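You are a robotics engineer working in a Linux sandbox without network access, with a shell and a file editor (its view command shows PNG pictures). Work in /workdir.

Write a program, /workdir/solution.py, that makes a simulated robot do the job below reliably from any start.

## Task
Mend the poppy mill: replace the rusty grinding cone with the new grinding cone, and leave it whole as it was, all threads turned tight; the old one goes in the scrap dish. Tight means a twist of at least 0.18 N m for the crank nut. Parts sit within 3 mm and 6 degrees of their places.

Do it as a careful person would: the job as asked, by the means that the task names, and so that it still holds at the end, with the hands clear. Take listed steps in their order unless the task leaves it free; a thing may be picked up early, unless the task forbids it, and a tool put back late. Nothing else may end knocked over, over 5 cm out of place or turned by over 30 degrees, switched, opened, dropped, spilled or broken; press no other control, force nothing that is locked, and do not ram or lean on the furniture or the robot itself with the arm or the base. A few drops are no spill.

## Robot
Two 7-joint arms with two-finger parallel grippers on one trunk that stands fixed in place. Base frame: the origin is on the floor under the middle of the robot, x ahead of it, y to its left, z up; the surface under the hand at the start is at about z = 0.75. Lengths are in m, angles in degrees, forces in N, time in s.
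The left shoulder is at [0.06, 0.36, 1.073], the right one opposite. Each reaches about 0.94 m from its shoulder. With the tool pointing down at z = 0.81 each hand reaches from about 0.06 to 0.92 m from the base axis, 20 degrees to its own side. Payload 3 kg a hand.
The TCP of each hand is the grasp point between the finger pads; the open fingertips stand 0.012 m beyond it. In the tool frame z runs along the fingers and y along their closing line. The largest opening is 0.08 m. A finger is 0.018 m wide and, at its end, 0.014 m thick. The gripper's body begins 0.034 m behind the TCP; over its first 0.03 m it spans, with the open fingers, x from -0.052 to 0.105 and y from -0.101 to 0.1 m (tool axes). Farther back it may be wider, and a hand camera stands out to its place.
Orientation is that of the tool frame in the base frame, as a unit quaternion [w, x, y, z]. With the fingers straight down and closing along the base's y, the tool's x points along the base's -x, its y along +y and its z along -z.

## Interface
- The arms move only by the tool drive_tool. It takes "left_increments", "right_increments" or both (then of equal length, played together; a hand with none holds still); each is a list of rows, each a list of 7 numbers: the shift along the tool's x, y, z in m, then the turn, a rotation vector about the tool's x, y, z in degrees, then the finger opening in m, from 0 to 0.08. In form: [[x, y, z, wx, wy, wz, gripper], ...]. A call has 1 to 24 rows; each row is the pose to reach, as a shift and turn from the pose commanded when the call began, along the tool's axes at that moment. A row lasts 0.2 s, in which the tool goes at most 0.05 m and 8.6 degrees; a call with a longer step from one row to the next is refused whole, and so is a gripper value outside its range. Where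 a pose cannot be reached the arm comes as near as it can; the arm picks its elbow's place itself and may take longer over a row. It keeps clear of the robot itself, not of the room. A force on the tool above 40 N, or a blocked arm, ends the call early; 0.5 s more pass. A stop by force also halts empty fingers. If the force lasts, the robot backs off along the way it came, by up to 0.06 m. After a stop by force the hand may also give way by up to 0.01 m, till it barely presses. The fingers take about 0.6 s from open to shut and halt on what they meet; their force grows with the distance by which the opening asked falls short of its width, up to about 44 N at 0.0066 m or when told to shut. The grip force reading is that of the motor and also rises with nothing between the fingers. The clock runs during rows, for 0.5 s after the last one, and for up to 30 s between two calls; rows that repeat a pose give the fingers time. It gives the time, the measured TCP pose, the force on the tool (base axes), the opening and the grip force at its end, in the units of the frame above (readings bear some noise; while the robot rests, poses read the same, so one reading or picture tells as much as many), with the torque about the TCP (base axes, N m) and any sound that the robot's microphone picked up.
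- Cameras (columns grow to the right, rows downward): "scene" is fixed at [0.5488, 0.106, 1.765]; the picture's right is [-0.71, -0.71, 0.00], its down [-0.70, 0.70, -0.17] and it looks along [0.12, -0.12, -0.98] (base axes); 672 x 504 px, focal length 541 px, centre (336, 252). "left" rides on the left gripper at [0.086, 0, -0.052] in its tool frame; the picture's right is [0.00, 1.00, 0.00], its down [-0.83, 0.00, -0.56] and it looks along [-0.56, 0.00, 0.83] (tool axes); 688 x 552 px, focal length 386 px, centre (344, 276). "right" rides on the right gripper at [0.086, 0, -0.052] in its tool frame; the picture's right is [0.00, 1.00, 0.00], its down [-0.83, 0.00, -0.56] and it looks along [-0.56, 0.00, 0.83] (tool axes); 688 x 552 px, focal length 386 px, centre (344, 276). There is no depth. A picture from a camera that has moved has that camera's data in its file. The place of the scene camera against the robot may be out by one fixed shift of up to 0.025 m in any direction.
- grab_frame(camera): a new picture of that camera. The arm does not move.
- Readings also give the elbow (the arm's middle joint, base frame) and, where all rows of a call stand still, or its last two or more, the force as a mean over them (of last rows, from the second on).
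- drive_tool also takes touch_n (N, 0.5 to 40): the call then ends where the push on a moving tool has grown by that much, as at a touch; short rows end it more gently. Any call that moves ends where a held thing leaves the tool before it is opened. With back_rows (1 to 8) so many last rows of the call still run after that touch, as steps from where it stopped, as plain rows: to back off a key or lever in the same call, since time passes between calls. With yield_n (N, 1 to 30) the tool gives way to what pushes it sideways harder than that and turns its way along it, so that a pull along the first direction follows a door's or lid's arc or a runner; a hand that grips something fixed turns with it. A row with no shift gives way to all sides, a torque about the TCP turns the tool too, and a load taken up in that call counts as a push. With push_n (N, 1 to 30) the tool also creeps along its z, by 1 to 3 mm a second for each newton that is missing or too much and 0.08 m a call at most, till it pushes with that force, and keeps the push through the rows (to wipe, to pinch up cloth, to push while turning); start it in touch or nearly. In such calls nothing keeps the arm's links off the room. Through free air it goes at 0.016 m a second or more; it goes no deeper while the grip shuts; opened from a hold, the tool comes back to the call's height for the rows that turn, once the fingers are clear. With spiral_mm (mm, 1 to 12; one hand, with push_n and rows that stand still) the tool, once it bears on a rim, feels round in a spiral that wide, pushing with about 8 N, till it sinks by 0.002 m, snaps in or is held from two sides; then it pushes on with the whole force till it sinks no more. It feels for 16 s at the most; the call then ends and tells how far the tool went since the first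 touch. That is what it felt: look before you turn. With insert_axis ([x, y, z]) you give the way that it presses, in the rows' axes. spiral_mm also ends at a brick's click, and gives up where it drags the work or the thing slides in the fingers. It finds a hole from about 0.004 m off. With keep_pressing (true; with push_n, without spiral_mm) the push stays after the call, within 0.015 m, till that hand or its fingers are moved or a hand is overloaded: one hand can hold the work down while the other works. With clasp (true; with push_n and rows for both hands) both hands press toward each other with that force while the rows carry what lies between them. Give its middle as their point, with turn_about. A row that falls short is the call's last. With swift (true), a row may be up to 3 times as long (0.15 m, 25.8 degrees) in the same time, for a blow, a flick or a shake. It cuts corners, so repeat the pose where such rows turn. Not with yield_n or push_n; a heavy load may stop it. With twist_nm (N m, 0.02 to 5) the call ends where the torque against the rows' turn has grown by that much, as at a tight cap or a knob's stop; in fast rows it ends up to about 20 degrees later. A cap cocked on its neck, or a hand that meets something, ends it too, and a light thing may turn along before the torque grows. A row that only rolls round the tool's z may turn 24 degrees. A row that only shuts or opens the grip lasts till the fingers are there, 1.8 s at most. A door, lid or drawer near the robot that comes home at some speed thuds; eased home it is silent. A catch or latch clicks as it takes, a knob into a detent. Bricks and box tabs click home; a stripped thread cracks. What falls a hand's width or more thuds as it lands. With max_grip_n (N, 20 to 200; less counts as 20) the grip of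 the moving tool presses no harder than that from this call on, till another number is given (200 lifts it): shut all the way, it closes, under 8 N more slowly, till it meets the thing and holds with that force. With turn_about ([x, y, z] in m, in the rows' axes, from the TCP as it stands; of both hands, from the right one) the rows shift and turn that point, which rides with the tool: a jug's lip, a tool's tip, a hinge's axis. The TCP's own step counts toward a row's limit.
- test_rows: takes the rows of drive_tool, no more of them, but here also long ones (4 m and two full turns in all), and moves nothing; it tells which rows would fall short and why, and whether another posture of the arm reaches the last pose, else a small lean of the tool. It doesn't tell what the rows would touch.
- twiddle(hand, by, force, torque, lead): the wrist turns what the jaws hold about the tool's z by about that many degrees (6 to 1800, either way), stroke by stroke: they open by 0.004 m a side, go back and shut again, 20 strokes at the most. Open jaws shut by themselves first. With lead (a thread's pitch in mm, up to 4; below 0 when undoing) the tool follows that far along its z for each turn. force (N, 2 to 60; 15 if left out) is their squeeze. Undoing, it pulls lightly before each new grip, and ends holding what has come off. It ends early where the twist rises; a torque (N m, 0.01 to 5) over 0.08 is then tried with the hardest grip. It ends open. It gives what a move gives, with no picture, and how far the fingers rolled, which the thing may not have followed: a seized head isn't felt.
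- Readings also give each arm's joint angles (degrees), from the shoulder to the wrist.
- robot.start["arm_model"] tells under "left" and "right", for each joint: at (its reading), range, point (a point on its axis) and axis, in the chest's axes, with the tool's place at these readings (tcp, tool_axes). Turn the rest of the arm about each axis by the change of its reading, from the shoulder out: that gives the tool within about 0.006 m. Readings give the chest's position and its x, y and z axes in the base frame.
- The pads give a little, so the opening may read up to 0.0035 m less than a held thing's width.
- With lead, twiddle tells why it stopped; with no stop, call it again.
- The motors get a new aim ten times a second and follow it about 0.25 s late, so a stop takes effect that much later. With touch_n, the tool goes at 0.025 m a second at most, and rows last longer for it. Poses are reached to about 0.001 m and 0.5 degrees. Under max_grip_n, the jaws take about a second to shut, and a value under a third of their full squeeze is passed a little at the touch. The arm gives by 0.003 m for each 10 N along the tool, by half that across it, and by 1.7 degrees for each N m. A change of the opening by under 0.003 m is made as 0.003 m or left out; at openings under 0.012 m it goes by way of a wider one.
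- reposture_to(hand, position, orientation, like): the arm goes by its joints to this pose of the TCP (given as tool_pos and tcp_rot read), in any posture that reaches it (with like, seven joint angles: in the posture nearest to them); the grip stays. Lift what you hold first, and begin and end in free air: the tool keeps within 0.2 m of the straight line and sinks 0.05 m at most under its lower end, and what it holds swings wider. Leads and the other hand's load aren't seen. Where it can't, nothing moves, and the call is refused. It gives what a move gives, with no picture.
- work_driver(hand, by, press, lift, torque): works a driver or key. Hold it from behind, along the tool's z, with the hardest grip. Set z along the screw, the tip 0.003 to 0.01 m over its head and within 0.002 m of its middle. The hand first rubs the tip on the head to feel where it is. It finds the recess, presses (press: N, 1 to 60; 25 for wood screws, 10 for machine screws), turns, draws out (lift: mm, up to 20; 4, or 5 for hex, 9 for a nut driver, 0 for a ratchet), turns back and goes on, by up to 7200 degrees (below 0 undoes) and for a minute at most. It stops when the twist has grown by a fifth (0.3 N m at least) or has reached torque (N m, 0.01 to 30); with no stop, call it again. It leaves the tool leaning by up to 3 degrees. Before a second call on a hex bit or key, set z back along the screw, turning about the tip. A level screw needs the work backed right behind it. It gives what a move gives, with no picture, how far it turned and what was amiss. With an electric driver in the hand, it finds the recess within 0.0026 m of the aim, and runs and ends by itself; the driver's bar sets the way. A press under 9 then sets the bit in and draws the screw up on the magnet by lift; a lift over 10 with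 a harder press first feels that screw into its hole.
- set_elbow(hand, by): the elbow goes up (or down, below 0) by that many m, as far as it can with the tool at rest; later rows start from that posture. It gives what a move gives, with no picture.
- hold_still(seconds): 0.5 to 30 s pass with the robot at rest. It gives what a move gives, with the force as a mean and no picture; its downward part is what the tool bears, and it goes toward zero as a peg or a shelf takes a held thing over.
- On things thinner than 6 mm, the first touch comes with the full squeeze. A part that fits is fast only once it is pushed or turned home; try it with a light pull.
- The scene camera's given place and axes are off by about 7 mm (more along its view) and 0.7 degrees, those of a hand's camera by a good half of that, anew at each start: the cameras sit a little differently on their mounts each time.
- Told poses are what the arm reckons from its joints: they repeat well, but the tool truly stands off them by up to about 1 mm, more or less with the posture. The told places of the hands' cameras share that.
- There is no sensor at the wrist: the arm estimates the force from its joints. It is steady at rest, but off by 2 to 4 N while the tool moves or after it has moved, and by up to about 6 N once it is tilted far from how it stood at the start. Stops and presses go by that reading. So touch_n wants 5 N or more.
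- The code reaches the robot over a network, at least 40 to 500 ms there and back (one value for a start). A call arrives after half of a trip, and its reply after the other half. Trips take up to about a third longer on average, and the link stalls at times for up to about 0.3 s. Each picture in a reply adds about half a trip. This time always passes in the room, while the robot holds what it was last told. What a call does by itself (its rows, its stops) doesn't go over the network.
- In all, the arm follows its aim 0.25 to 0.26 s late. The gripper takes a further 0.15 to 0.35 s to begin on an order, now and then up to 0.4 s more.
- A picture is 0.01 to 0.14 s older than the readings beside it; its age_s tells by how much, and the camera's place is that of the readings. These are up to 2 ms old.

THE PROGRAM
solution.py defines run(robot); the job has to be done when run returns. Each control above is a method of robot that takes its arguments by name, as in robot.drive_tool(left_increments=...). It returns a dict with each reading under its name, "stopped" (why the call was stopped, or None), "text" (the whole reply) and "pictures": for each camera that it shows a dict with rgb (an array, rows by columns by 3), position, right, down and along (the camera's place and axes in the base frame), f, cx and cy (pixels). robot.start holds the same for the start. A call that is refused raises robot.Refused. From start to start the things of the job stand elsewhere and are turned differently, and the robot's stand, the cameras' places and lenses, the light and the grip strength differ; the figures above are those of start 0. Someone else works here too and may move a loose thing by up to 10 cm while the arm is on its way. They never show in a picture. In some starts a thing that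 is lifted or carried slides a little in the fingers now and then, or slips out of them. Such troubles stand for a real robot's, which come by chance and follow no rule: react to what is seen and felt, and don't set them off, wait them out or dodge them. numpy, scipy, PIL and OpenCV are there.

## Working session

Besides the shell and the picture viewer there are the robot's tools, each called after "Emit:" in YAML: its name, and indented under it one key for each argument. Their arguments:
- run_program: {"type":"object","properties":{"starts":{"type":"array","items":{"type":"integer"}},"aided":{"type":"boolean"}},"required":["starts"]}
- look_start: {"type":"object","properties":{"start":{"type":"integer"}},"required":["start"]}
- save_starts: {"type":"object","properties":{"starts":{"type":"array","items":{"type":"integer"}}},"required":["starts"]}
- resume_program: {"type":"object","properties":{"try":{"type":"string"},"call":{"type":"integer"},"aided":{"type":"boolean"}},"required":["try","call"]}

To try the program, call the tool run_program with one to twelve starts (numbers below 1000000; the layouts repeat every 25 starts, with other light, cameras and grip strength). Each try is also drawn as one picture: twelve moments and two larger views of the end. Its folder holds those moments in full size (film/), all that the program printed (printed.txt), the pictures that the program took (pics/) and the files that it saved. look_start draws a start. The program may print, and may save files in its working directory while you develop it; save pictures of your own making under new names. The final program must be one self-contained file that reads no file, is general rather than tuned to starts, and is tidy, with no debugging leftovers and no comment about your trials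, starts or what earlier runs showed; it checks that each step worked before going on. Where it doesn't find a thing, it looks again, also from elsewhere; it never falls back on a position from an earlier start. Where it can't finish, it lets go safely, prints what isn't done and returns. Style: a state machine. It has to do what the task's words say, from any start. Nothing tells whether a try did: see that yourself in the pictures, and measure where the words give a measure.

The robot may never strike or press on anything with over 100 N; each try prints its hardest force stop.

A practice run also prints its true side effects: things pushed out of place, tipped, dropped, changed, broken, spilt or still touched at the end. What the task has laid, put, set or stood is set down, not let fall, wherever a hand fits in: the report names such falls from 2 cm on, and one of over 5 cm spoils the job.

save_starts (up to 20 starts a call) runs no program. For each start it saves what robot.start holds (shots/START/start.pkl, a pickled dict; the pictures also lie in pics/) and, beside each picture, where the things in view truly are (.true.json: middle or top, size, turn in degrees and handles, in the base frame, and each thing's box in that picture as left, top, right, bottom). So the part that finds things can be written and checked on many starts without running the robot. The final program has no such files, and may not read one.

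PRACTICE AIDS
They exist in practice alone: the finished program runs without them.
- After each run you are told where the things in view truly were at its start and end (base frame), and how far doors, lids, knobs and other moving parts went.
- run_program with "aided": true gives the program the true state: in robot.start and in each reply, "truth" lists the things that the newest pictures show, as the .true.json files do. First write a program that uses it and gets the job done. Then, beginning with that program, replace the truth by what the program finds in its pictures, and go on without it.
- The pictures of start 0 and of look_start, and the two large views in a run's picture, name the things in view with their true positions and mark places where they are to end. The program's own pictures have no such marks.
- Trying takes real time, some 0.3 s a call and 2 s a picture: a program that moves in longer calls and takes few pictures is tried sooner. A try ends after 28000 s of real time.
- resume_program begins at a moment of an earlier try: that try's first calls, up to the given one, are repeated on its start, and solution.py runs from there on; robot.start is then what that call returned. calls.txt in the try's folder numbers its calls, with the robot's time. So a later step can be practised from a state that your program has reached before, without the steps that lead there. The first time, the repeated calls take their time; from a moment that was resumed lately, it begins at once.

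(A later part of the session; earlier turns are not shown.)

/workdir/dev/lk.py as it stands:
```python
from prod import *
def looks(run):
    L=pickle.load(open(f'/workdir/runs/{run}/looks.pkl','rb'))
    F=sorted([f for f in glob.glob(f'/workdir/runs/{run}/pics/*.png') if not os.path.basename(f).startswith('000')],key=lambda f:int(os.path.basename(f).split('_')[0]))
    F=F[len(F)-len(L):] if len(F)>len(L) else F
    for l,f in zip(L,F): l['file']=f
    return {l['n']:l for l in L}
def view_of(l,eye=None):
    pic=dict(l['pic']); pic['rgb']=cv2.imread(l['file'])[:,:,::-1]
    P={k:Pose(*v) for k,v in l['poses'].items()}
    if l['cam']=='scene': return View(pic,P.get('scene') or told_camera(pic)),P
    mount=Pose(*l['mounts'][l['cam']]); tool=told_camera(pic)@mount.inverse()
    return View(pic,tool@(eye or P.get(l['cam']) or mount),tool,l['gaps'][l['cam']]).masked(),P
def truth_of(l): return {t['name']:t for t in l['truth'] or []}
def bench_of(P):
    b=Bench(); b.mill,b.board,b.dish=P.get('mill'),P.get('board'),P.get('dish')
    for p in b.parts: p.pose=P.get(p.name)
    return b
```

```bash
cd /workdir; cat > dev/lg.sh <<'E'
#!/bin/bash
# lg.sh RUN from to : condensed log
awk -v a=${2:-0} -v b=${3:-9999} '{n=$1; sub(/\[/,"",n); if (n+0>=a && n+0<=b) print}' /workdir/runs/$1/log.txt | grep -v '^\[[0-9]* [0-9]*\]    [lr] ' | sed -e "s/{'hand': '[a-z]*', //; s/'force': 25, //; s/, 'lead': [-0-9.]*}//; s/recognise_on_spindle/spindle/; s/ col\[.*//; s/ grinding cone/ cone/g; s/bearing bridge/bridge/g; s/  */ /g" | cut -c1-${4:-210}
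E
chmod +x dev/lg.sh; grep -il 'crack' runs/025*/log.txt; dev/lg.sh 025_start3 17 290 | grep -v 'STATE lift\|follow_mill'
```

```text
[19 205] measure_hold crank nut q0.84 was [-0.8 -0.1 14. ] now [ 1.1 -0.2 13.8] t0.7 [764.8 -80.1 913.4] y-90.2 t0.5 ERR [ 0.8 -0.2 -0.6] true [764. -80. 922.] y29.0 t0 (0.1s)
[19 205] STATE park crank nut
[20 210] STATE after_slip crank nut
[21 211] MISHAP The crank nut slipped out of the fingers.
[21 211] STATE search crank nut
[24 216] likely_places [643.5 -91.5]r35 [625.7 -96.1]r60 [764. -80.5]r90 [624. -80.5]r100 [ 624. -220.5]r100 [484. -80.5]r100 last [625.9 -96.1 914.8] true [640. -94. 770.] y-110.0 t0 (0.0s)
[24 216] STATE search_at crank nut [643.5 -91.5 761.2]
[30 228] spot crank nut askew=False q0.98 [638.7 -94.5 760.9] y-140.5 t1.2 | q0.98 [638.8 -94.4 760.9] y-179.6 t1.4 ERR [-1.4 -0.4 -1.1] true [640. -94. 770.] y-110.0 t0 (2.6s)
[30 228] STATE pick crank
[30 228] plan crank right h0 lean0 askew0 open+20 at [0. 0. 7.]
[32 233] spindle crank q0.84 [763.7 -80.6 875.6] y-90.3 t0.8 ERR [-0.3 -1.2 -0.8] true [ 764. -121. 897.] y-90.0 t0
[32 233] plan crank right h0 lean1 askew0 open+20 at [-0. -0. 7.]
[37 241] measure_hold crank q0.84 was [-0.5 0.5 14.5] now [-1.5 -0.1 14.5] t0.2 [763. -79.7 913.3] y-90.6 t0.7 ERR [-1.2 -0.3 -0.9] true [ 764. -121. 935.] y-90.0 t0 (0.2s)
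[37 241] STATE park crank
[40 246] measure_hold crank q0.89 was [-1.5 -0.1 14.5] now [-1.9 -0.1 14.8] t0.5 [553.1 -79.8 773.3] y-90.5 t0.3 ERR [-1.3 -0.1 -0.5] true [ 554. -121. 795.] y-90.0 t1 (0.2s)
[40 246] lower lean0 [554.1 -79.5 748.9] y-90.2 t0.0
[46 253] recognise crank q0.91 [553.2 -80.6 749.2] y-90.4 t0.6 ERR [-2.3 0. -0.8] true [ 555. -122. 771.] y-90.0 t0
[46 253] STATE pick bridge
[46 253] plan bridge right h0 lean0 askew0 open+20 at [0. 0. 6.]
[50 258] spindle bridge q0.93 [763.5 -80.6 866.1] y-90.0 t0.8 ERR [-1.6 -0.6 -0.4] true [765. -80. 871.] y-90.0 t0
[50 258] plan bridge right h0 lean1 askew0 open+20 at [0. 0. 6.]
[55 266] measure_hold bridge q0.98 was [-0.4 -0.1 11. ] now [-1.2 -0. 10.6] t0.1 [762.3 -80. 913. ] y-90.3 t0.8 ERR [-1.7 0. -1.5] true [764. -80. 919.] y-90.0 t0 (0.1s)
[55 266] STATE park bridge
[57 270] STATE after_slip bridge
[58 271] MISHAP The bridge slipped out of the fingers.
[58 271] STATE search bridge
[61 276] likely_places [646.7 4.4]r55 [618.8 26.5]r60 [764. -80.5]r90 [650.5 -35.6]r55 [ 557.9 -127.5]r55 [624. 59.5]r100 last [618.8 26.5 915.5] true [645. -5. 766.] y-81.0 t0 (0.0s)
[61 276] STATE search_at bridge [646.7 4.4 761.2]
[67 288] spot bridge askew=False q1.00 [644.3 -6.2 760.4] y98.8 t0.2 | q1.00 [644.3 -6.2 760.4] y98.8 t0.2 ERR [-0.7 -1.1 -1.1] true [645. -5. 766.] y-81.0 t0 (8.4s)
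[67 288] STATE pick rusty cone
[67 288] plan rusty cone right h0 lean0 askew0 open+20 at [ 0. 0. 14.3]
[70 302] spindle rusty cone q0.88 [763.6 -80.1 821.4] y-90.2 t0.6 ERR [-0.3 -0.3 -0.6] true [764. -80. 844.] y-90.0 t0
[70 302] plan rusty cone right h0 lean1 askew0 open+20 at [ 0. -0.1 14.2]
[76 315] measure_hold rusty cone q0.91 was [-0.4 -0.5 47.4] now [-0.5 -0.5 47.1] t0.7 [763.3 -80.3 912.9] y-90.3 t0.1 ERR [-0.7 -0.3 -1.1] true [764. -80. 936.] y-90.0 t0 (0.2s)
[76 315] STATE scrap rusty cone
[80 322] measure_hold rusty cone q0.87 was [-0.5 -0.5 47.1] now [-0.6 -0.7 47.2] t0.9 [704. 116.6 789.8] y171.3 t0.3 ERR [ 0.1 -0.5 -1.2] true [704. 117. 813.] y172.0 t0 (0.2s)
[80 322] fit_dish q0.98 [710. 127.5 762.1] y-1.0 t0.0 true [0.711, 0.128, 0.771] (0.1s)
[80 322] lower lean1 [700.4 120.3 765.9] y171.4 t0.0
[85 328] recognise rusty cone q0.93 [700.5 119.6 765.6] y171.4 t0.6 ERR [-0.5 -0.1 -0.4] true [701. 120. 788.] y172.0 t0
[85 328] STATE pick new cone
[85 328] plan new cone right h0 lean0 askew0 open+20 at [0. 0. 6.]
[87 332] recognise new cone q0.95 [ 636.7 -215.9 761.4] y-0.0 t0.3 ERR [-1.3 0. -0.6] true [ 638. -216. 784.] y93.0 t0
[87 332] plan new cone right h0 lean0 askew0 open+20 at [0. 0. 6.]
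[92 338] measure_hold new cone q0.94 was [ 0.1 -0.1 38.8] now [ 0.7 -0.3 38.3] t0.5 [ 635.2 -216.2 781.7] y-0.0 t0.1 ERR [-1.8 -0.2 -0.3] true [ 637. -216. 804.] y98.0 t0 (0.2s)
[92 338] STATE fit new cone
[93 340] STATE after_slip new cone
[94 342] MISHAP The new cone slipped out of the fingers.
[94 342] STATE search new cone
[97 345] likely_places [ 583.6 -201.5]r35 [ 635.8 -216.5]r60 [764. -80.5]r90 [673. 77.2]r35 [671.2 177.2]r35 [762.7 179. ]r35 last [ 635.8 -216.5 912.2] true [ 582. -200. 764.] y78.0 t107 (0.0s)
[97 345] STATE search_at new cone [ 583.6 -201.5 761.2]
[103 356] spot new cone askew=False q0.86 [ 602. -202.4 769.6] y172.0 t106.5 | q0.85 [ 601.9 -202.8 769.6] y175.6 t106.4 ERR [-1. -0.8 -0.6] true [ 582. -200. 764.] y78.0 t107 (5.7s)
[103 356] STATE pick new cone
[103 356] plan new cone right h0 lean4 askew107 open+10 at [0. 0.1 6.8]
[106 368] recognise new cone q0.90 [ 601.9 -202.2 770.3] y171.5 t107.5 ERR [-1. -0.4 -0.3] true [ 582. -200. 764.] y78.0 t107
[106 368] plan new cone right h0 lean5 askew108 open+20 at [0. 0. 6.4]
[111 376] measure_hold new cone q0.89 was [-32. 0.4 -3. ] now [-33. 0. -3.3] t107.4 [ 603.6 -202.9 789. ] y171.5 t107.2 ERR [-0.4 -0.1 -0.5] true [ 583. -201. 783.] y77.0 t107 (0.2s)
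[111 376] STATE fit new cone
[111 376] STATE park new cone
[116 384] measure_hold new cone q0.92 was [-33. 0. -3.3] now [-33. 0.1 -3.3] t107.4 [545.1 9.9 791.4] y-62.3 t60.0 ERR [-1.7 -0.6 -1.6] true [558. -5. 804.] y-134.0 t60 (0.2s)
[116 384] lower lean47 [545.8 10.7 767.2] y-62.3 t60.0
[121 392] MISHAP The new cone didn't stand upright, and needs a second look.
[121 392] STATE search new cone
[125 400] likely_places [573.4 -13.8]r35 [554. -0.5]r60 [673. 77.2]r35 [ 577.2 -154.2]r35 [764. -80.5]r90 [671.2 177.2]r35 last [545.8 10.7 767.2] true [566. -17. 764.] y-152.0 t107 (0.0s)
[125 400] STATE search_at new cone [573.4 -13.8 761.2]
[131 412] spot new cone askew=False q0.84 [553. -0.4 769.9] y-54.4 t106.7 | q0.70 [550.7 -3.1 774.2] y-51.9 t112.5 ERR [-1. -0.6 -0.4] true [566. -17. 764.] y-152.0 t107 (3.3s)
[131 412] STATE pick new cone
[131 412] plan new cone right h0 lean10 askew107 open+20 at [-0. 0.3 7.5]
[134 418] recognise new cone q0.90 [552.6 -0.7 770.6] y-53.9 t107.7 ERR [-1.3 -0.8 -0.1] true [566. -17. 764.] y-152.0 t107
[134 418] plan new cone right h0 lean9 askew108 open+20 at [0. 0.2 7.1]
[139 425] measure_hold new cone q0.82 was [-31.6 0.4 -3.2] now [-33.6 0.1 -3.2] t108.1 [550.8 0.4 790.1] y-54.0 t107.7 ERR [-2.1 -0.7 -1.5] true [565. -16. 785.] y-152.0 t107 (0.2s)
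[139 425] STATE fit new cone
[139 425] STATE park new cone
[143 430] measure_hold new cone q0.90 was [-33.6 0.1 -3.2] now [-33.6 0.1 -3.2] t108.1 [546.2 10.2 791.1] y-66.8 t59.8 ERR [-1.5 -0.9 -1.9] true [558. -5. 804.] y-141.0 t59 (0.2s)
[143 430] lower lean48 [546.6 11.2 767.2] y-66.9 t60.0
[148 438] MISHAP The new cone didn't stand upright, and needs a second look.
[148 438] STATE search new cone
[152 447] REPOSTURE [-16.5, -35.6, 0.1, 151.2, 0.1, 64.1, -16.7] 
[153 447] likely_places [566. -17.7]r35 [554. -0.5]r60 [673. 77.2]r35 [ 576.1 -155. ]r35 [764. -80.5]r90 [671.2 177.2]r35 last [546.6 11.2 767.2] true [561. -20. 764.] y-167.0 t107 (0.0s)
[153 447] STATE search_at new cone [566. -17.7 761.2]
[159 459] spot new cone askew=False q0.85 [552.3 -1.1 770.1] y-69.9 t106.6 | q0.83 [552.3 -1.1 770.1] y-65.4 t106.6 ERR [-1.7 -1. -0.2] true [561. -20. 764.] y-167.0 t107 (5.0s)
[159 459] STATE pick new cone
[159 459] plan new cone right h0 lean10 askew97 open+20 at [0. 0. 6.]
[162 469] recognise new cone q0.93 [552. -1.2 770.3] y-69.6 t107.2 ERR [-1.9 -1. -0.2] true [561. -20. 764.] y-167.0 t107
[162 469] plan new cone right h0 lean10 askew97 open+20 at [-0. 0. 6.]
[167 476] measure_hold new cone q0.96 was [-33.2 -0.2 2.3] now [-33.8 0.1 2.2] t97.0 [550.6 -0.9 790.1] y-69.6 t107.0 ERR [-2.2 -0.7 -0.4] true [560. -20. 784.] y-167.0 t107 (0.2s)
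[167 476] STATE fit new cone
[167 476] STATE park new cone
[171 482] measure_hold new cone q0.92 was [-33.8 0.1 2.2] now [-34. 0.1 2.3] t96.9 [545.7 8.2 789.4] y-53.3 t50.0 ERR [-1.4 -1.4 -1.4] true [557. -4. 805.] y-129.0 t50 (0.2s)
[171 482] lower lean52 [547.3 8.7 763.9] y-53.5 t45.0
[176 490] MISHAP The new cone didn't stand upright, and needs a second look.
[176 490] STATE search new cone
[180 498] likely_places [543.8 20.1]r35 [554. -0.5]r60 [673. 77.2]r35 [ 577.2 -154.2]r35 [764. -80.5]r90 [671.2 177.2]r35 last [547.3 8.7 763.9] true [541. 18. 772.] y-122.0 t0 (0.0s)
[180 498] STATE search_at new cone [543.8 20.1 761.2]
[186 511] spot new cone askew=False q0.89 [540.1 17.3 749.1] y0.0 t1.0 | q0.52 [540. 0.6 770. ] y102.1 t106.3 ERR [-0.7 -1.1 -0.9] true [541. 18. 772.] y-122.0 t0 (3.0s)
[186 511] STATE pick new cone
[186 511] plan new cone right h0 lean1 askew0 open+20 at [0. 0. 6.]
[188 517] recognise new cone q0.93 [540. 16.9 749.7] y0.0 t0.1 ERR [-1. -1.1 -0.3] true [541. 18. 772.] y-122.0 t0
[188 517] plan new cone right h0 lean0 askew0 open+20 at [ 0. -0. 6.]
[193 524] measure_hold new cone q0.91 was [-0. 0.6 39.9] now [-0.4 -0.1 39.8] t0.1 [539.7 17.4 768.5] y-0.1 t0.2 ERR [-1.2 -0.6 -0.5] true [541. 18. 791.] y-122.0 t0 (0.2s)
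[193 524] STATE fit new cone
[197 529] measure_hold new cone q0.93 was [-0.4 -0.1 39.8] now [-0.4 -0.2 39.9] t0.3 [763.8 -80.2 908.7] y-20.0 t0.2 ERR [-1.1 -0.1 -1.3] true [765. -80. 932.] y-142.0 t0 (0.2s)
[203 540] spindle new cone q0.92 [764. -80.8 821.2] y-90.2 t0.3 ERR [-1. -0.7 -0.8] true [765. -80. 844.] y-142.0 t0
[203 540] STATE pick bridge
[203 540] plan bridge left h3 lean10 askew10 open+20 at [-0.7 -0. 10. ]
[208 552] recognise bridge q1.00 [645.6 -5.9 762.2] y-81.3 t0.6 ERR [ 0.6 -0.8 0.7] true [645. -5. 766.] y-81.0 t0
[208 552] plan bridge left h3 lean10 askew11 open+20 at [-0.5 -0. 8.7]
[213 560] measure_hold bridge q0.71 was [-55.3 -0.1 4.1] now [-54.9 -0.5 4.1] t10.5 [645.5 -5.8 781. ] y-81.8 t0.4 ERR [ 0.5 -0.8 0.5] true [645. -5. 785.] y-82.0 t0 (0.2s)
[213 560] STATE fit bridge
[213 560] STATE park bridge
[217 566] measure_hold bridge q0.73 was [-54.9 -0.5 4.1] now [-54.8 -0.5 4. ] t10.5 [553.9 58.5 773.9] y-90.3 t0.2 ERR [-0.1 -0.5 0.4] true [554. 59. 778.] y-90.0 t1 (0.2s)
[217 566] lower lean10 [554. 59.5 749.2] y-90.2 t0.0
[223 575] recognise bridge q0.99 [553.8 58.8 750.5] y-90.3 t0.5 ERR [-0.2 -0.1 1. ] true [554. 59. 754.] y-90.0 t0
[223 575] STATE pick bridge
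[223 575] plan bridge right h0 lean0 askew0 open+20 at [-0. -0. 7.6]
[227 586] recognise bridge q1.00 [552.3 58.4 749.5] y-90.3 t0.2 ERR [-1.7 -0.6 -0. ] true [554. 59. 754.] y-90.0 t0
[227 586] plan bridge right h0 lean0 askew0 open+20 at [-0. 0. 8.6]
[232 592] measure_hold bridge q0.99 was [-0.7 0.5 12.6] now [-1.2 -0.1 12.6] t0.3 [551.9 58.6 769. ] y-90.4 t0.2 ERR [-1.1 -0.4 -0.5] true [553. 59. 774.] y-90.0 t0 (0.2s)
[232 592] STATE fit bridge
[236 597] measure_hold bridge q0.99 was [-1.2 -0.1 12.6] now [-1.2 -0. 15.6] t0.3 [763.5 -81.4 905.8] y-90.5 t0.2 ERR [-1.5 -0.3 -0.7] true [765. -81. 911.] y-90.0 t0 (0.1s)
[238 599] measure_hold bridge q0.99 was [-1.2 -0. 15.6] now [-1.1 -0. 15.6] t0.3 [763.7 -81.5 908.8] y-90.6 t0.1 ERR [-1.3 -0.5 -0.7] true [765. -81. 914.] y-90.0 t0 (0.2s)
[247 644] spindle bridge q0.76 [763.4 -80.5 865.8] y-89.8 t0.0 ERR [-0.6 -0.5 -0.7] true [764. -80. 871.] y-90.0 t0
[247 644] STATE pick crank
[247 644] plan crank right h0 lean1 askew0 open+20 at [0. 0. 7.]
[250 648] recognise crank q0.91 [553.3 -80.9 749.2] y-91.7 t0.6 ERR [-2.2 -0.3 -0.8] true [ 554. -122. 771.] y-91.0 t0
[250 648] plan crank right h0 lean1 askew0 open+20 at [0. 0. 7.]
[255 654] measure_hold crank q0.72 was [ 2.9 -5.2 12.8] now [ 3.3 -0.1 12.1] t0.6 [547.2 -81.4 769.3] y-91.8 t0.6 ERR [-4.3 -0.9 -0.8] true [ 550. -122. 791.] y-88.0 t0 (0.2s)
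[255 654] STATE fit crank
[259 660] measure_hold crank q0.75 was [ 3.3 -0.1 12.1] now [ 3.2 -0.1 12.2] t0.6 [759.8 -79.3 906. ] y-90.7 t0.5 ERR [-4.5 -0.6 -0.9] true [ 764. -120. 928.] y-87.0 t1 (0.2s)
[261 661] measure_hold crank q0.75 was [ 3.2 -0.1 12.2] now [ 3.1 -0. 12.3] t0.5 [759.8 -79.2 906. ] y-90.6 t0.5 ERR [-4.5 -0.5 -0.8] true [ 764. -120. 928.] y-87.0 t1 (0.2s)
[263 662] measure_hold crank q0.76 was [ 3.1 -0. 12.3] now [ 3.2 -0. 12.3] t0.5 [759.8 -79.1 906. ] y-90.6 t0.6 ERR [-4.5 -0.4 -0.8] true [ 764. -120. 928.] y-87.0 t1 (0.3s)
[265 664] measure_hold crank q0.76 was [ 3.2 -0. 12.3] now [ 3.2 -0.1 12.3] t0.5 [759.8 -79.2 906. ] y-90.7 t0.6 ERR [-4.5 -0.5 -0.8] true [ 764. -120. 928.] y-87.0 t1 (0.2s)
[273 679] spindle crank q0.93 [763.6 -80.3 874.7] y-87.7 t0.7 ERR [-1.6 -0.4 -0.9] true [ 767. -121. 897.] y-87.0 t0
[273 679] STATE pick crank nut
[273 679] plan crank nut right h0 lean1 askew0 open+20 at [0. 0. 3.]
[276 685] recognise crank nut q0.98 [639.2 -94.3 760.9] y-140.5 t0.7 ERR [-0.8 -0.2 -1.1] true [640. -94. 770.] y-110.0 t0
[276 685] plan crank nut right h0 lean1 askew0 open+20 at [0. 0. 3.]
[281 692] measure_hold crank nut q0.82 was [-0. -0.7 14.2] now [ 1.5 -0.1 12.9] t0.2 [637.8 -93.6 781.6] y-140.5 t0.6 ERR [-2.2 -0.6 -0.4] true [640. -93. 790.] y-110.0 t0 (0.2s)
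[281 692] STATE fit crank nut
[285 696] measure_hold crank nut q0.78 was [ 1.5 -0.1 12.9] now [ 1.4 -0.1 12.9] t0.7 [764. -80.4 909. ] y-140.4 t0.5 ERR [-2. -0.3 0. ] true [766. -80. 917.] y-110.0 t1 (0.1s)
```

```bash
cd /workdir; awk '{n=$1; sub(/\[/,"",n); if (n+0>=236 && n+0<=275) print}' runs/025_start3/log.txt | grep '^\[[0-9]* [0-9]*\]    [lr] \|STATE' | sed 's/  */ /g' | cut -c1-300
```

```text
[237 599] r 2r [-0. -0. -3.] [ 0. 0. -0.1] g0 -> [764.4 -82.3 924.9] f[-3. 0.3 -1.8] tz-0.16 gap21.3 gf39.0 q [18, 48, 6, 68, -5, 64, -66] 
[239 600] r 2r [-0.8 0.1 -0.1] [-0. 0. -0.1] g0 -> [764.4 -80.8 924.7] f[-3.9 -0.8 -1.2] tz-0.11 gap21.3 gf38.9 q [18, 48, 6, 68, -5, 64, -66] 
[240 604] r 15r [-0.3 0. 44. ] [-0. -0. -0.] g0 {'touch_n': 6} -> [764.8 -81.3 885.5] f[-2.2 -0.3 0.2] tz-0.18 gap21.3 gf39.0 q [18, 50, 6, 69, -6, 61, -66] row 15: TOUCH 
[241 622] r 2r [0. 0. 0.] [0. 0. 0.] g0 {'push_n': 5, 'spiral_mm': 3, 'insert_axis': [-0.0059681662179572005, 0.0005276571029865281, 0.9999820511239059]} -> [764.6 -81.1 884.1] f[-7.2 -2.3 5.3] tz-0.51 gap21.3 gf39.0 q [18, 51, 6, 68, -7, 62, -65] ['the right tool went since the first touch: [-0.000
[242 623] r 2r [ 0. 0. -2.] [ 0. 0. -0.8] g0 -> [764.2 -81.2 884.1] f[-6.3 -2.9 1.9] tz-0.65 gap21.3 gf39.0 q [18, 51, 6, 68, -7, 62, -66] 
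[243 624] r 2r [-0.1 -0. 5.1] [-0. 0. -0.] g0 {'touch_n': 6} -> [764.2 -81.2 884.1] f[-5.4 -2.6 2.1] tz-0.47 gap21.3 gf39.0 q [18, 51, 6, 68, -7, 62, -66] row 2: TOUCH 
[244 641] r 2r [0. 0. 0.] [0. 0. 0.] g0 {'push_n': 5, 'spiral_mm': 3, 'insert_axis': [-0.025439154455152442, -0.005728710360084651, 0.9996599578347716]} -> [763.1 -81.6 883.2] f[9.5 1.2 1.8] tz0.26 gap21.3 gf39.0 q [18, 50, 6, 70, -8, 61, -64] ['the right tool went since the first touch: [-0.0011, -
[245 642] r 1r [0. 0. 0.] [0. 0. 0.] g32 -> [763.1 -81.6 883.1] f[-2.5 0.5 -0.2] tz-0.07 gap32.3 gf0.1 q [18, 51, 6, 70, -8, 61, -64] 
[246 644] r 4r [ 1.6 -0.2 -45. ] [0. 0. 0.] g32 -> [759.9 -80.5 925.3] f[-1.2 -0.9 0.1] tz-0.07 gap32.3 gf0.1 q [18, 47, 7, 69, -8, 65, -64] 
[247 644] STATE pick crank
[248 646] r 6r [ -0.5 210.5 -0.9] [ 0.3 -2. 0.2] g32 -> [548.4 -77.1 926.7] f[-1.1 1.3 -0.8] tz-0.22 gap32.3 gf0.0 q [18, 14, 12, 124, -5, 43, -56] 
[249 648] r 5r [ -0.1 1.2 120. ] [-0. -0. 0.] g42 -> [548.5 -77.6 807.2] f[-1.5 -0.9 0.5] tz-0.2 gap42.3 gf0.0 q [20, 28, 9, 123, -10, 29, -52] 
[251 650] r 1r [ 0.4 -0.1 10. ] [-0. -0.1 1.4] g42 -> [548.7 -77.3 796.5] f[-2.1 0. 0.6] tz-0.14 gap42.3 gf0.0 q [21, 30, 9, 123, -10, 28, -50] 
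[252 652] r 9r [-0. 0. 35.] [-0. 0. -0.] g42 {'touch_n': 10} -> [548.2 -77.7 762.1] f[-0.6 0.2 1. ] tz-0.02 gap42.3 gf0.0 q [22, 35, 8, 122, -12, 24, -50] 
[253 653] r 1r [0. 0. 0.] [0. 0. 0.] g0 -> [548.2 -77.7 762. ] f[-0.6 0.2 1.2] tz-0.03 gap21.5 gf38.7 q [22, 35, 8, 122, -12, 24, -50] 
[253 653] STATE lift crank
[254 654] r 3r [ -0. -0.2 -20. ] [-0. 0. -0.] g0 -> [548. -77.8 781.8] f[-1.8 -0.3 -0.6] tz-0.17 gap21.5 gf39.1 q [21, 32, 8, 123, -11, 26, -50] 
[255 654] STATE fit crank
[256 657] r 4r [ -0. -1.4 -145. ] [-0. 0. -0.] g0 -> [549.8 -78.2 926.6] f[-2.1 0.8 -2.8] tz-0.12 gap21.5 gf38.9 q [17, 14, 13, 123, -5, 43, -54] 
[257 658] r 6r [ -10.2 -210.7 2.1] [-0.9 0.5 -1.2] g0 -> [760.5 -75.1 925.9] f[-3.2 0.4 -1.7] tz-0.13 gap21.5 gf39.4 q [17, 48, 8, 67, -7, 66, -64] 
[258 660] r 2r [-0.1 -0. 6.9] [-0. 0. -0.] g0 -> [760.8 -75.6 918.4] f[-3.4 0.2 -1.3] tz-0.08 gap21.5 gf39.0 q [17, 48, 8, 68, -7, 65, -64] 
[260 661] r 2r [ 0.1 0. -0.1] [ 0.1 -0. 0. ] g0 -> [760.8 -75.6 918.5] f[-3.6 0.3 -1.4] tz-0.08 gap21.5 gf39.1 q [17, 48, 8, 68, -7, 65, -64] 
[262 662] r 2r [ 0.1 0. -0.1] [ 0.1 -0. 0. ] g0 -> [760.8 -75.6 918.4] f[-3.7 0.4 -1.2] tz-0.08 gap21.5 gf38.5 q [17, 48, 8, 68, -7, 65, -64] 
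[264 664] r 2r [-0. 0. 0.] [ 0. -0. 0.] g0 -> [760.8 -75.6 918.4] f[-3.6 0.5 -1.2] tz-0.07 gap21.5 gf39.0 q [17, 48, 8, 68, -7, 65, -64] 
[266 666] r 2r [ 1.4 -1.4 -2. ] [ 0. 0. -0.1] g0 -> [762. -77.4 920.4] f[-3.3 -0.2 -2.2] tz-0.11 gap21.5 gf38.9 q [17, 48, 8, 68, -7, 65, -64] 
[267 667] r 13r [-0.3 -0.1 36.5] [ 0. 0. -0.] g0 {'touch_n': 6} -> [762.6 -77. 913.5] f[-2.7 0. -0.2] tz-0.08 gap21.5 gf39.3 q [17, 49, 8, 67, -7, 65, -64] row 5: TOUCH 
[268 672] r 2r [0. 0. 0.] [0. 0. 0.] g0 {'push_n': 5, 'spiral_mm': 3, 'insert_axis': [-0.007712209417720416, -0.003912084038270635, 0.9999626080131072]} -> [763.7 -76.9 900.7] f[-1.9 1.1 0.3] tz-0.17 gap21.5 gf38.8 q [17, 50, 8, 67, -7, 64, -64] row 2: it sank and bears again, or is held from two si
[269 673] r 5r [-0.2 -0.2 13.7] [ 0. -0. -0.] g0 {'touch_n': 6} -> [763.7 -76.8 900.7] f[-2.2 1.2 -3.3] tz-0.17 gap21.5 gf38.7 q [17, 50, 8, 67, -7, 64, -64] row 3: TOUCH 
[270 677] r 2r [0. 0. 0.] [0. 0. 0.] g0 {'push_n': 5, 'spiral_mm': 3, 'insert_axis': [-0.01141567332997089, -0.014044374310240653, 0.9998362055620201]} -> [764.1 -76.7 887.7] f[-1.6 0.4 1. ] tz-0.16 gap21.5 gf39.4 q [17, 51, 8, 68, -8, 62, -64] row 2: it sank and bears again, or is held from two sid
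[271 678] r 1r [0. 0. 0.] [0. 0. 0.] g32 -> [764.1 -76.7 887.7] f[-1.6 0.7 0.7] tz-0.15 gap32.5 gf0.1 q [17, 51, 8, 68, -8, 62, -64] 
[272 679] r 4r [ 0.6 0.2 -45. ] [0. 0. 0.] g32 -> [763.9 -76.3 932.2] f[-2.1 0.3 -1.3] tz-0.18 gap32.5 gf0.1 q [17, 48, 8, 67, -7, 66, -64] 
[273 679] STATE pick crank nut
[274 683] r 12r [ 19.1 126.2 8.5] [ 0.9 -1.2 89.1] g32 -> [638.1 -93.7 925.2] f[-1.5 0.3 -0.3] tz-0.1 gap32.5 gf0.1 q [30, 24, -6, 108, 2, 47, 24] 
[275 685] r 4r [ 1.9 1. 105. ] [ 0. 0. -0.] g47 -> [637.9 -93.1 819.9] f[-1.3 1.2 1.1] tz-0.18 gap47.5 gf0.1 q [29, 35, -4, 108, 3, 36, 24] 
```

```bash
cd /workdir/dev; cat ds.py t9.py t13.py; cat t12.py | head -60
```

```text
from lk import *
NAMES={'crank nut':'crank nut','crank':'mill crank','bearing bridge':'bearing bridge','rusty grinding cone':'rusty grinding cone','new grinding cone':'grinding cone'}
CENTRE={'crank nut':(0,0,8),'crank':(41.4,0,21),'bearing bridge':(0,0,4.5),'rusty grinding cone':(0,0,22),'new grinding cone':(0,0,22)}
def samples():
    out=[]
    for s in (0,1,2,3,4,5,6,7,9,10,11,12):
        L=list(looks(f'014_start{s}').values())
        for i,l in enumerate(L):
            if l['cam']=='scene' and l['state']=='dropped' and i+3<len(L) and all(x['state']=='dropped' and x['cam']!='scene' for x in L[i+1:i+4]):
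                ts=[truth_of(x).get(NAMES[l['part']]) for x in L[i+1:i+4]]; ts=[t for t in ts if t]
                if len(ts)>=2 and truth_of(l): out.append(dict(s=s,part=l['part'],first=L[0],scene=l,hands=L[i+1:i+4],t=ts[-1]))
    return out
if __name__=='__main__':
    S=samples(); ims=[]
    for k,x in sorted(enumerate(S),key=lambda e:e[1]['part']):
        v,P=view_of(x['hands'][1]); c=v.project(vec(*x['t']['centre'])); r=130 if x['part'] in('crank','bearing bridge') else 75
        im=cv2.getRectSubPix(cv2.imread(x['hands'][1]['file']),(2*r,2*r),tuple(map(float,c))); im=cv2.resize(im,(220,220),interpolation=cv2.INTER_AREA if r>110 else cv2.INTER_CUBIC)
        cv2.putText(im,f"{k} s{x['s']} t{x['t']['tilt']}",(2,12),0,0.45,(0,255,0),1); ims.append(im)
    print(len(S)); sheet(ims,8)
from ds import *
S=samples(); ks=[int(a) for a in sys.argv[2:]] if len(sys.argv)>2 else [k for k in range(len(S)) if k%2==int(sys.argv[1])]
for k in ks:
    x=S[k]; t0=time.process_time()
    v,P=view_of(x['scene']); v0,P0=view_of(x['first']); b=bench_of(P); c=vec(*x['t']['centre']); part=[p for p in b.parts if p.name==x['part']][0]; part.pose=None
    v0.camera=v.camera
    ch=Changes(v0,v); views=[view_of(l)[0] for l in x['hands']]; views=[views[1],views[0],views[2]]
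    known=b.loose()+[(MILL,b.mill)]
    width={'crank':.09,'bearing bridge':.11}.get(x['part'],.04)
    pl=ch.places(b.mill.p[2],width,known); rad=.055 if part.period else .03
    if span(c,b.mill.p)<.07: place=b.mill.p+UP*.09; rad=.075
    else:
        place=min(pl,key=lambda p:span(p,c)) if pl else c
        if span(place,c)>rad: print(k,'NO BLOB',span(place,c)); place=c+vec(.01,.01,0)
        place=vec(*place[:2],b.ground(place))
    others=b.things(part); out=[]
    for askew in (False,True):
        fits=[(q,ch.share(part.shape,p,[(MILL,b.mill)]),p) for q,p in spot(b,part,views,place,rad,askew)]
        fits.sort(key=lambda f:-f[0])
        def sh(f):
            q,s,p=f; return f"q{q:.2f} s{s:.2f} e{np.linalg.norm(p(vec(*CENTRE[part.name])*MM)-c)*1e3:.0f} t{p.tilt:.0f}"
        wrong=[f for f in fits if np.linalg.norm(f[2](vec(*CENTRE[part.name])*MM)-c)>.006 or min(abs(f[2].tilt-x['t']['tilt']),abs(180-f[2].tilt-x['t']['tilt']) if part.period==180 else 999)>10]
        out.append(sh(fits[0])+(' / wrong '+sh(wrong[0]) if wrong else '')+f' {time.process_time()-t0:.0f}s')
        if fits[0][0]>CERTAIN: break
    p=fits[0][2]; cols=[vw.colour(p(part.core),others) for vw in views]
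    print(k,x['part'][:7],'T',x['t']['tilt'],' || '.join(out),[None if cl is None else tuple(int(a) for a in (cl+4)/vw.white*100) for cl,vw in zip(cols,views)] if part.colour else '',flush=True)
from ds import *
class R0:
    def __init__(s,n): s.start=pickle.load(open(f'../shots/{n}/start.pkl','rb'))
r=R0(0); arms=[Arm(r,h) for h in('left','right')]
S=samples()
for k in map(int,sys.argv[1:]):
    x=S[k]; t0=time.process_time()
    v,P=view_of(x['scene']); b=bench_of(P); c=vec(*x['t']['centre']); part=[p for p in b.parts if p.name==x['part']][0]; part.pose=None
    views=[view_of(l)[0] for l in x['hands']]; views=[views[1],views[0],views[2]]
    on=span(c,b.mill.p)<.07; place=b.mill.p+UP*.09 if on else vec(c[0]+.01,c[1],b.ground(c)); rad=.09 if on else .04
    fits=spot(b,part,views,place,rad,False)
    if max(f[0] for f in fits)<CERTAIN+.12*on: fits+=spot(b,part,views,place,rad,True)
    fits.sort(key=lambda f:-f[0]); p=part.pose=part.as_before(fits[0][1],b.mill); out=[]
    print(k,part.name,'T',x['t']['tilt'],' / '.join(f"q{q:.2f} e{np.linalg.norm(p(vec(*CENTRE[part.name])*MM)-c)*1e3:.0f} t{p.tilt:.0f} room{b.room(part.shape,p,part)*1e3:.1f}" for q,p in fits[:3]),f'{time.process_time()-t0:.0f}s',flush=True)
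    order=sorted(arms,key=lambda a:span(a.shoulder,b.mill.p))
    for step in range(5):
        t0=time.process_time(); cl=CLEARANCE-2.5*MM*max(0,step-2); plan=b.plan_grasp(part,order,cl)
        if plan:
            a,h,tool,op=plan; print('    step',step,f"{a.side[0]}h{part.handles.index(h)} l{lean_of(tool):.0f} a{angle_between(-tool.axis,p.axis):.0f} o{(op-h.width)*1e3:.0f} at",(tool.inverse()(p(h.middle)))*1e3,f'{time.process_time()-t0:.0f}s'); break
        else: print('    step',step,'none',f'{time.process_time()-t0:.0f}s')
        if step==0 and b.crank is not part: b.crank.pose=None
        if step==1 and b.bridge is not part: b.bridge.pose=None
from lk import *
class R0:
    def __init__(s,n): s.start=pickle.load(open(f'../shots/{n}/start.pkl','rb'))
rng=np.random.default_rng(int(sys.argv[1])); r=R0(0); arms=[Arm(r,h) for h in('left','right')]
scene=View(r.start['pictures']['scene'],told_camera(r.start['pictures']['scene']))
def rest(b,part,R,place):
    way=Pose(-R@part.middle,R); T=Terrain(b.things(part),b.table,place)
    return way.shifted(T.landings(way(part.shape.points),place[None])[0])
def fall(part,pose):
    t=pose.tilt
    if part.shape is NUT: n=0 if t<30 else 42 if t<73 else 90 if t<113 else 180
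    elif part.shape is CONE: n=0 if t<50 else 107
    elif part.shape is CRANK: n=0 if t<28 else 90
    else: n=0 if t<66 else 90
    return turn(turn_of(swing(pose.axis,UP))*(1-n/max(t,1e-6)))@pose.R
cases=[('nut',(0,42,0)),('nut',(0,90,0)),('nut',(0,180,0)),('crank',(90,0,0)),('crank',(-90,0,0)),('bridge',(0,0,0)),('bridge',(90,0,0)),('new',(0,107,0)),('rusty',(0,107,0)),('crank',(0,0,0)),('new',(0,0,0)),('nut',(0,0,0))]
for it in range(int(sys.argv[2])):
    name,rv=cases[it%len(cases)]
    b=Bench(); m=[(.765,-.08),(.765,-.03),(.765,.02),(.765,.07),(.815,.12)][rng.integers(5)]
    b.mill=Pose((*m,.762),about_z(-90)); b.board=Pose((.795,m[1],.762),about_z(-90)); b.dish=b.mill.shifted(vec(-.055,.205,0)); part=getattr(b,name)
    for p in (b.new,b.bridge,b.crank)[:{'nut':3,'crank':2,'bridge':1}.get(name,0)]: p.pose=b.home(p)
    worker=min(arms,key=lambda a:span(a.shoulder,b.mill.p)); order=sorted(arms,key=lambda a:a is not worker)
    while True:
        place=b.mill.p+vec(rng.uniform(-.33,.03),rng.uniform(-.25,.25),0); R=about_z(rng.uniform(0,360))@turn(rv); pose=rest(b,part,R,place)
        if pose(part.shape.points)[:,2].min()<b.ground(place)+.002: break
    out=[]; t0=time.process_time()
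    for step in range(5):
        part.pose=pose
        for a in arms: a.aim=a.rest; a.part=None
        plan=b.plan_grasp(part,order)
        if not plan: out.append('NOPLAN'); break
        a,h,tool,op=plan; a.aim=a.pose=tool; a.take(part,h)
        s=f"{a.side[0]}h{part.handles.index(h)} l{lean_of(tool):.0f} a{(FLIP@a.hold).tilt:.0f} o{(op-h.width)*1e3:.0f}"
        if name=='rusty' and b.scrapping(a): out.append(s+' SCRAP'); break
        if name!='rusty' and b.fitting(a) and not(name=='nut' and pose.tilt>6): out.append(s+' FIT'); break
        t=b.parking(a,worker,scene)
        if t is None: out.append(s+' NOPARK'); break
        pose=t@a.hold; out.append(s+f" >l{lean_of(t):.0f} t{pose.tilt:.0f}"); pose=rest(b,part,fall(part,pose),pose(part.middle))
    print(name,rv,np.round((place-b.mill.p)[:2]*1e3),m[1],' | '.join(out),f'{time.process_time()-t0:.0f}s',flush=True)
```

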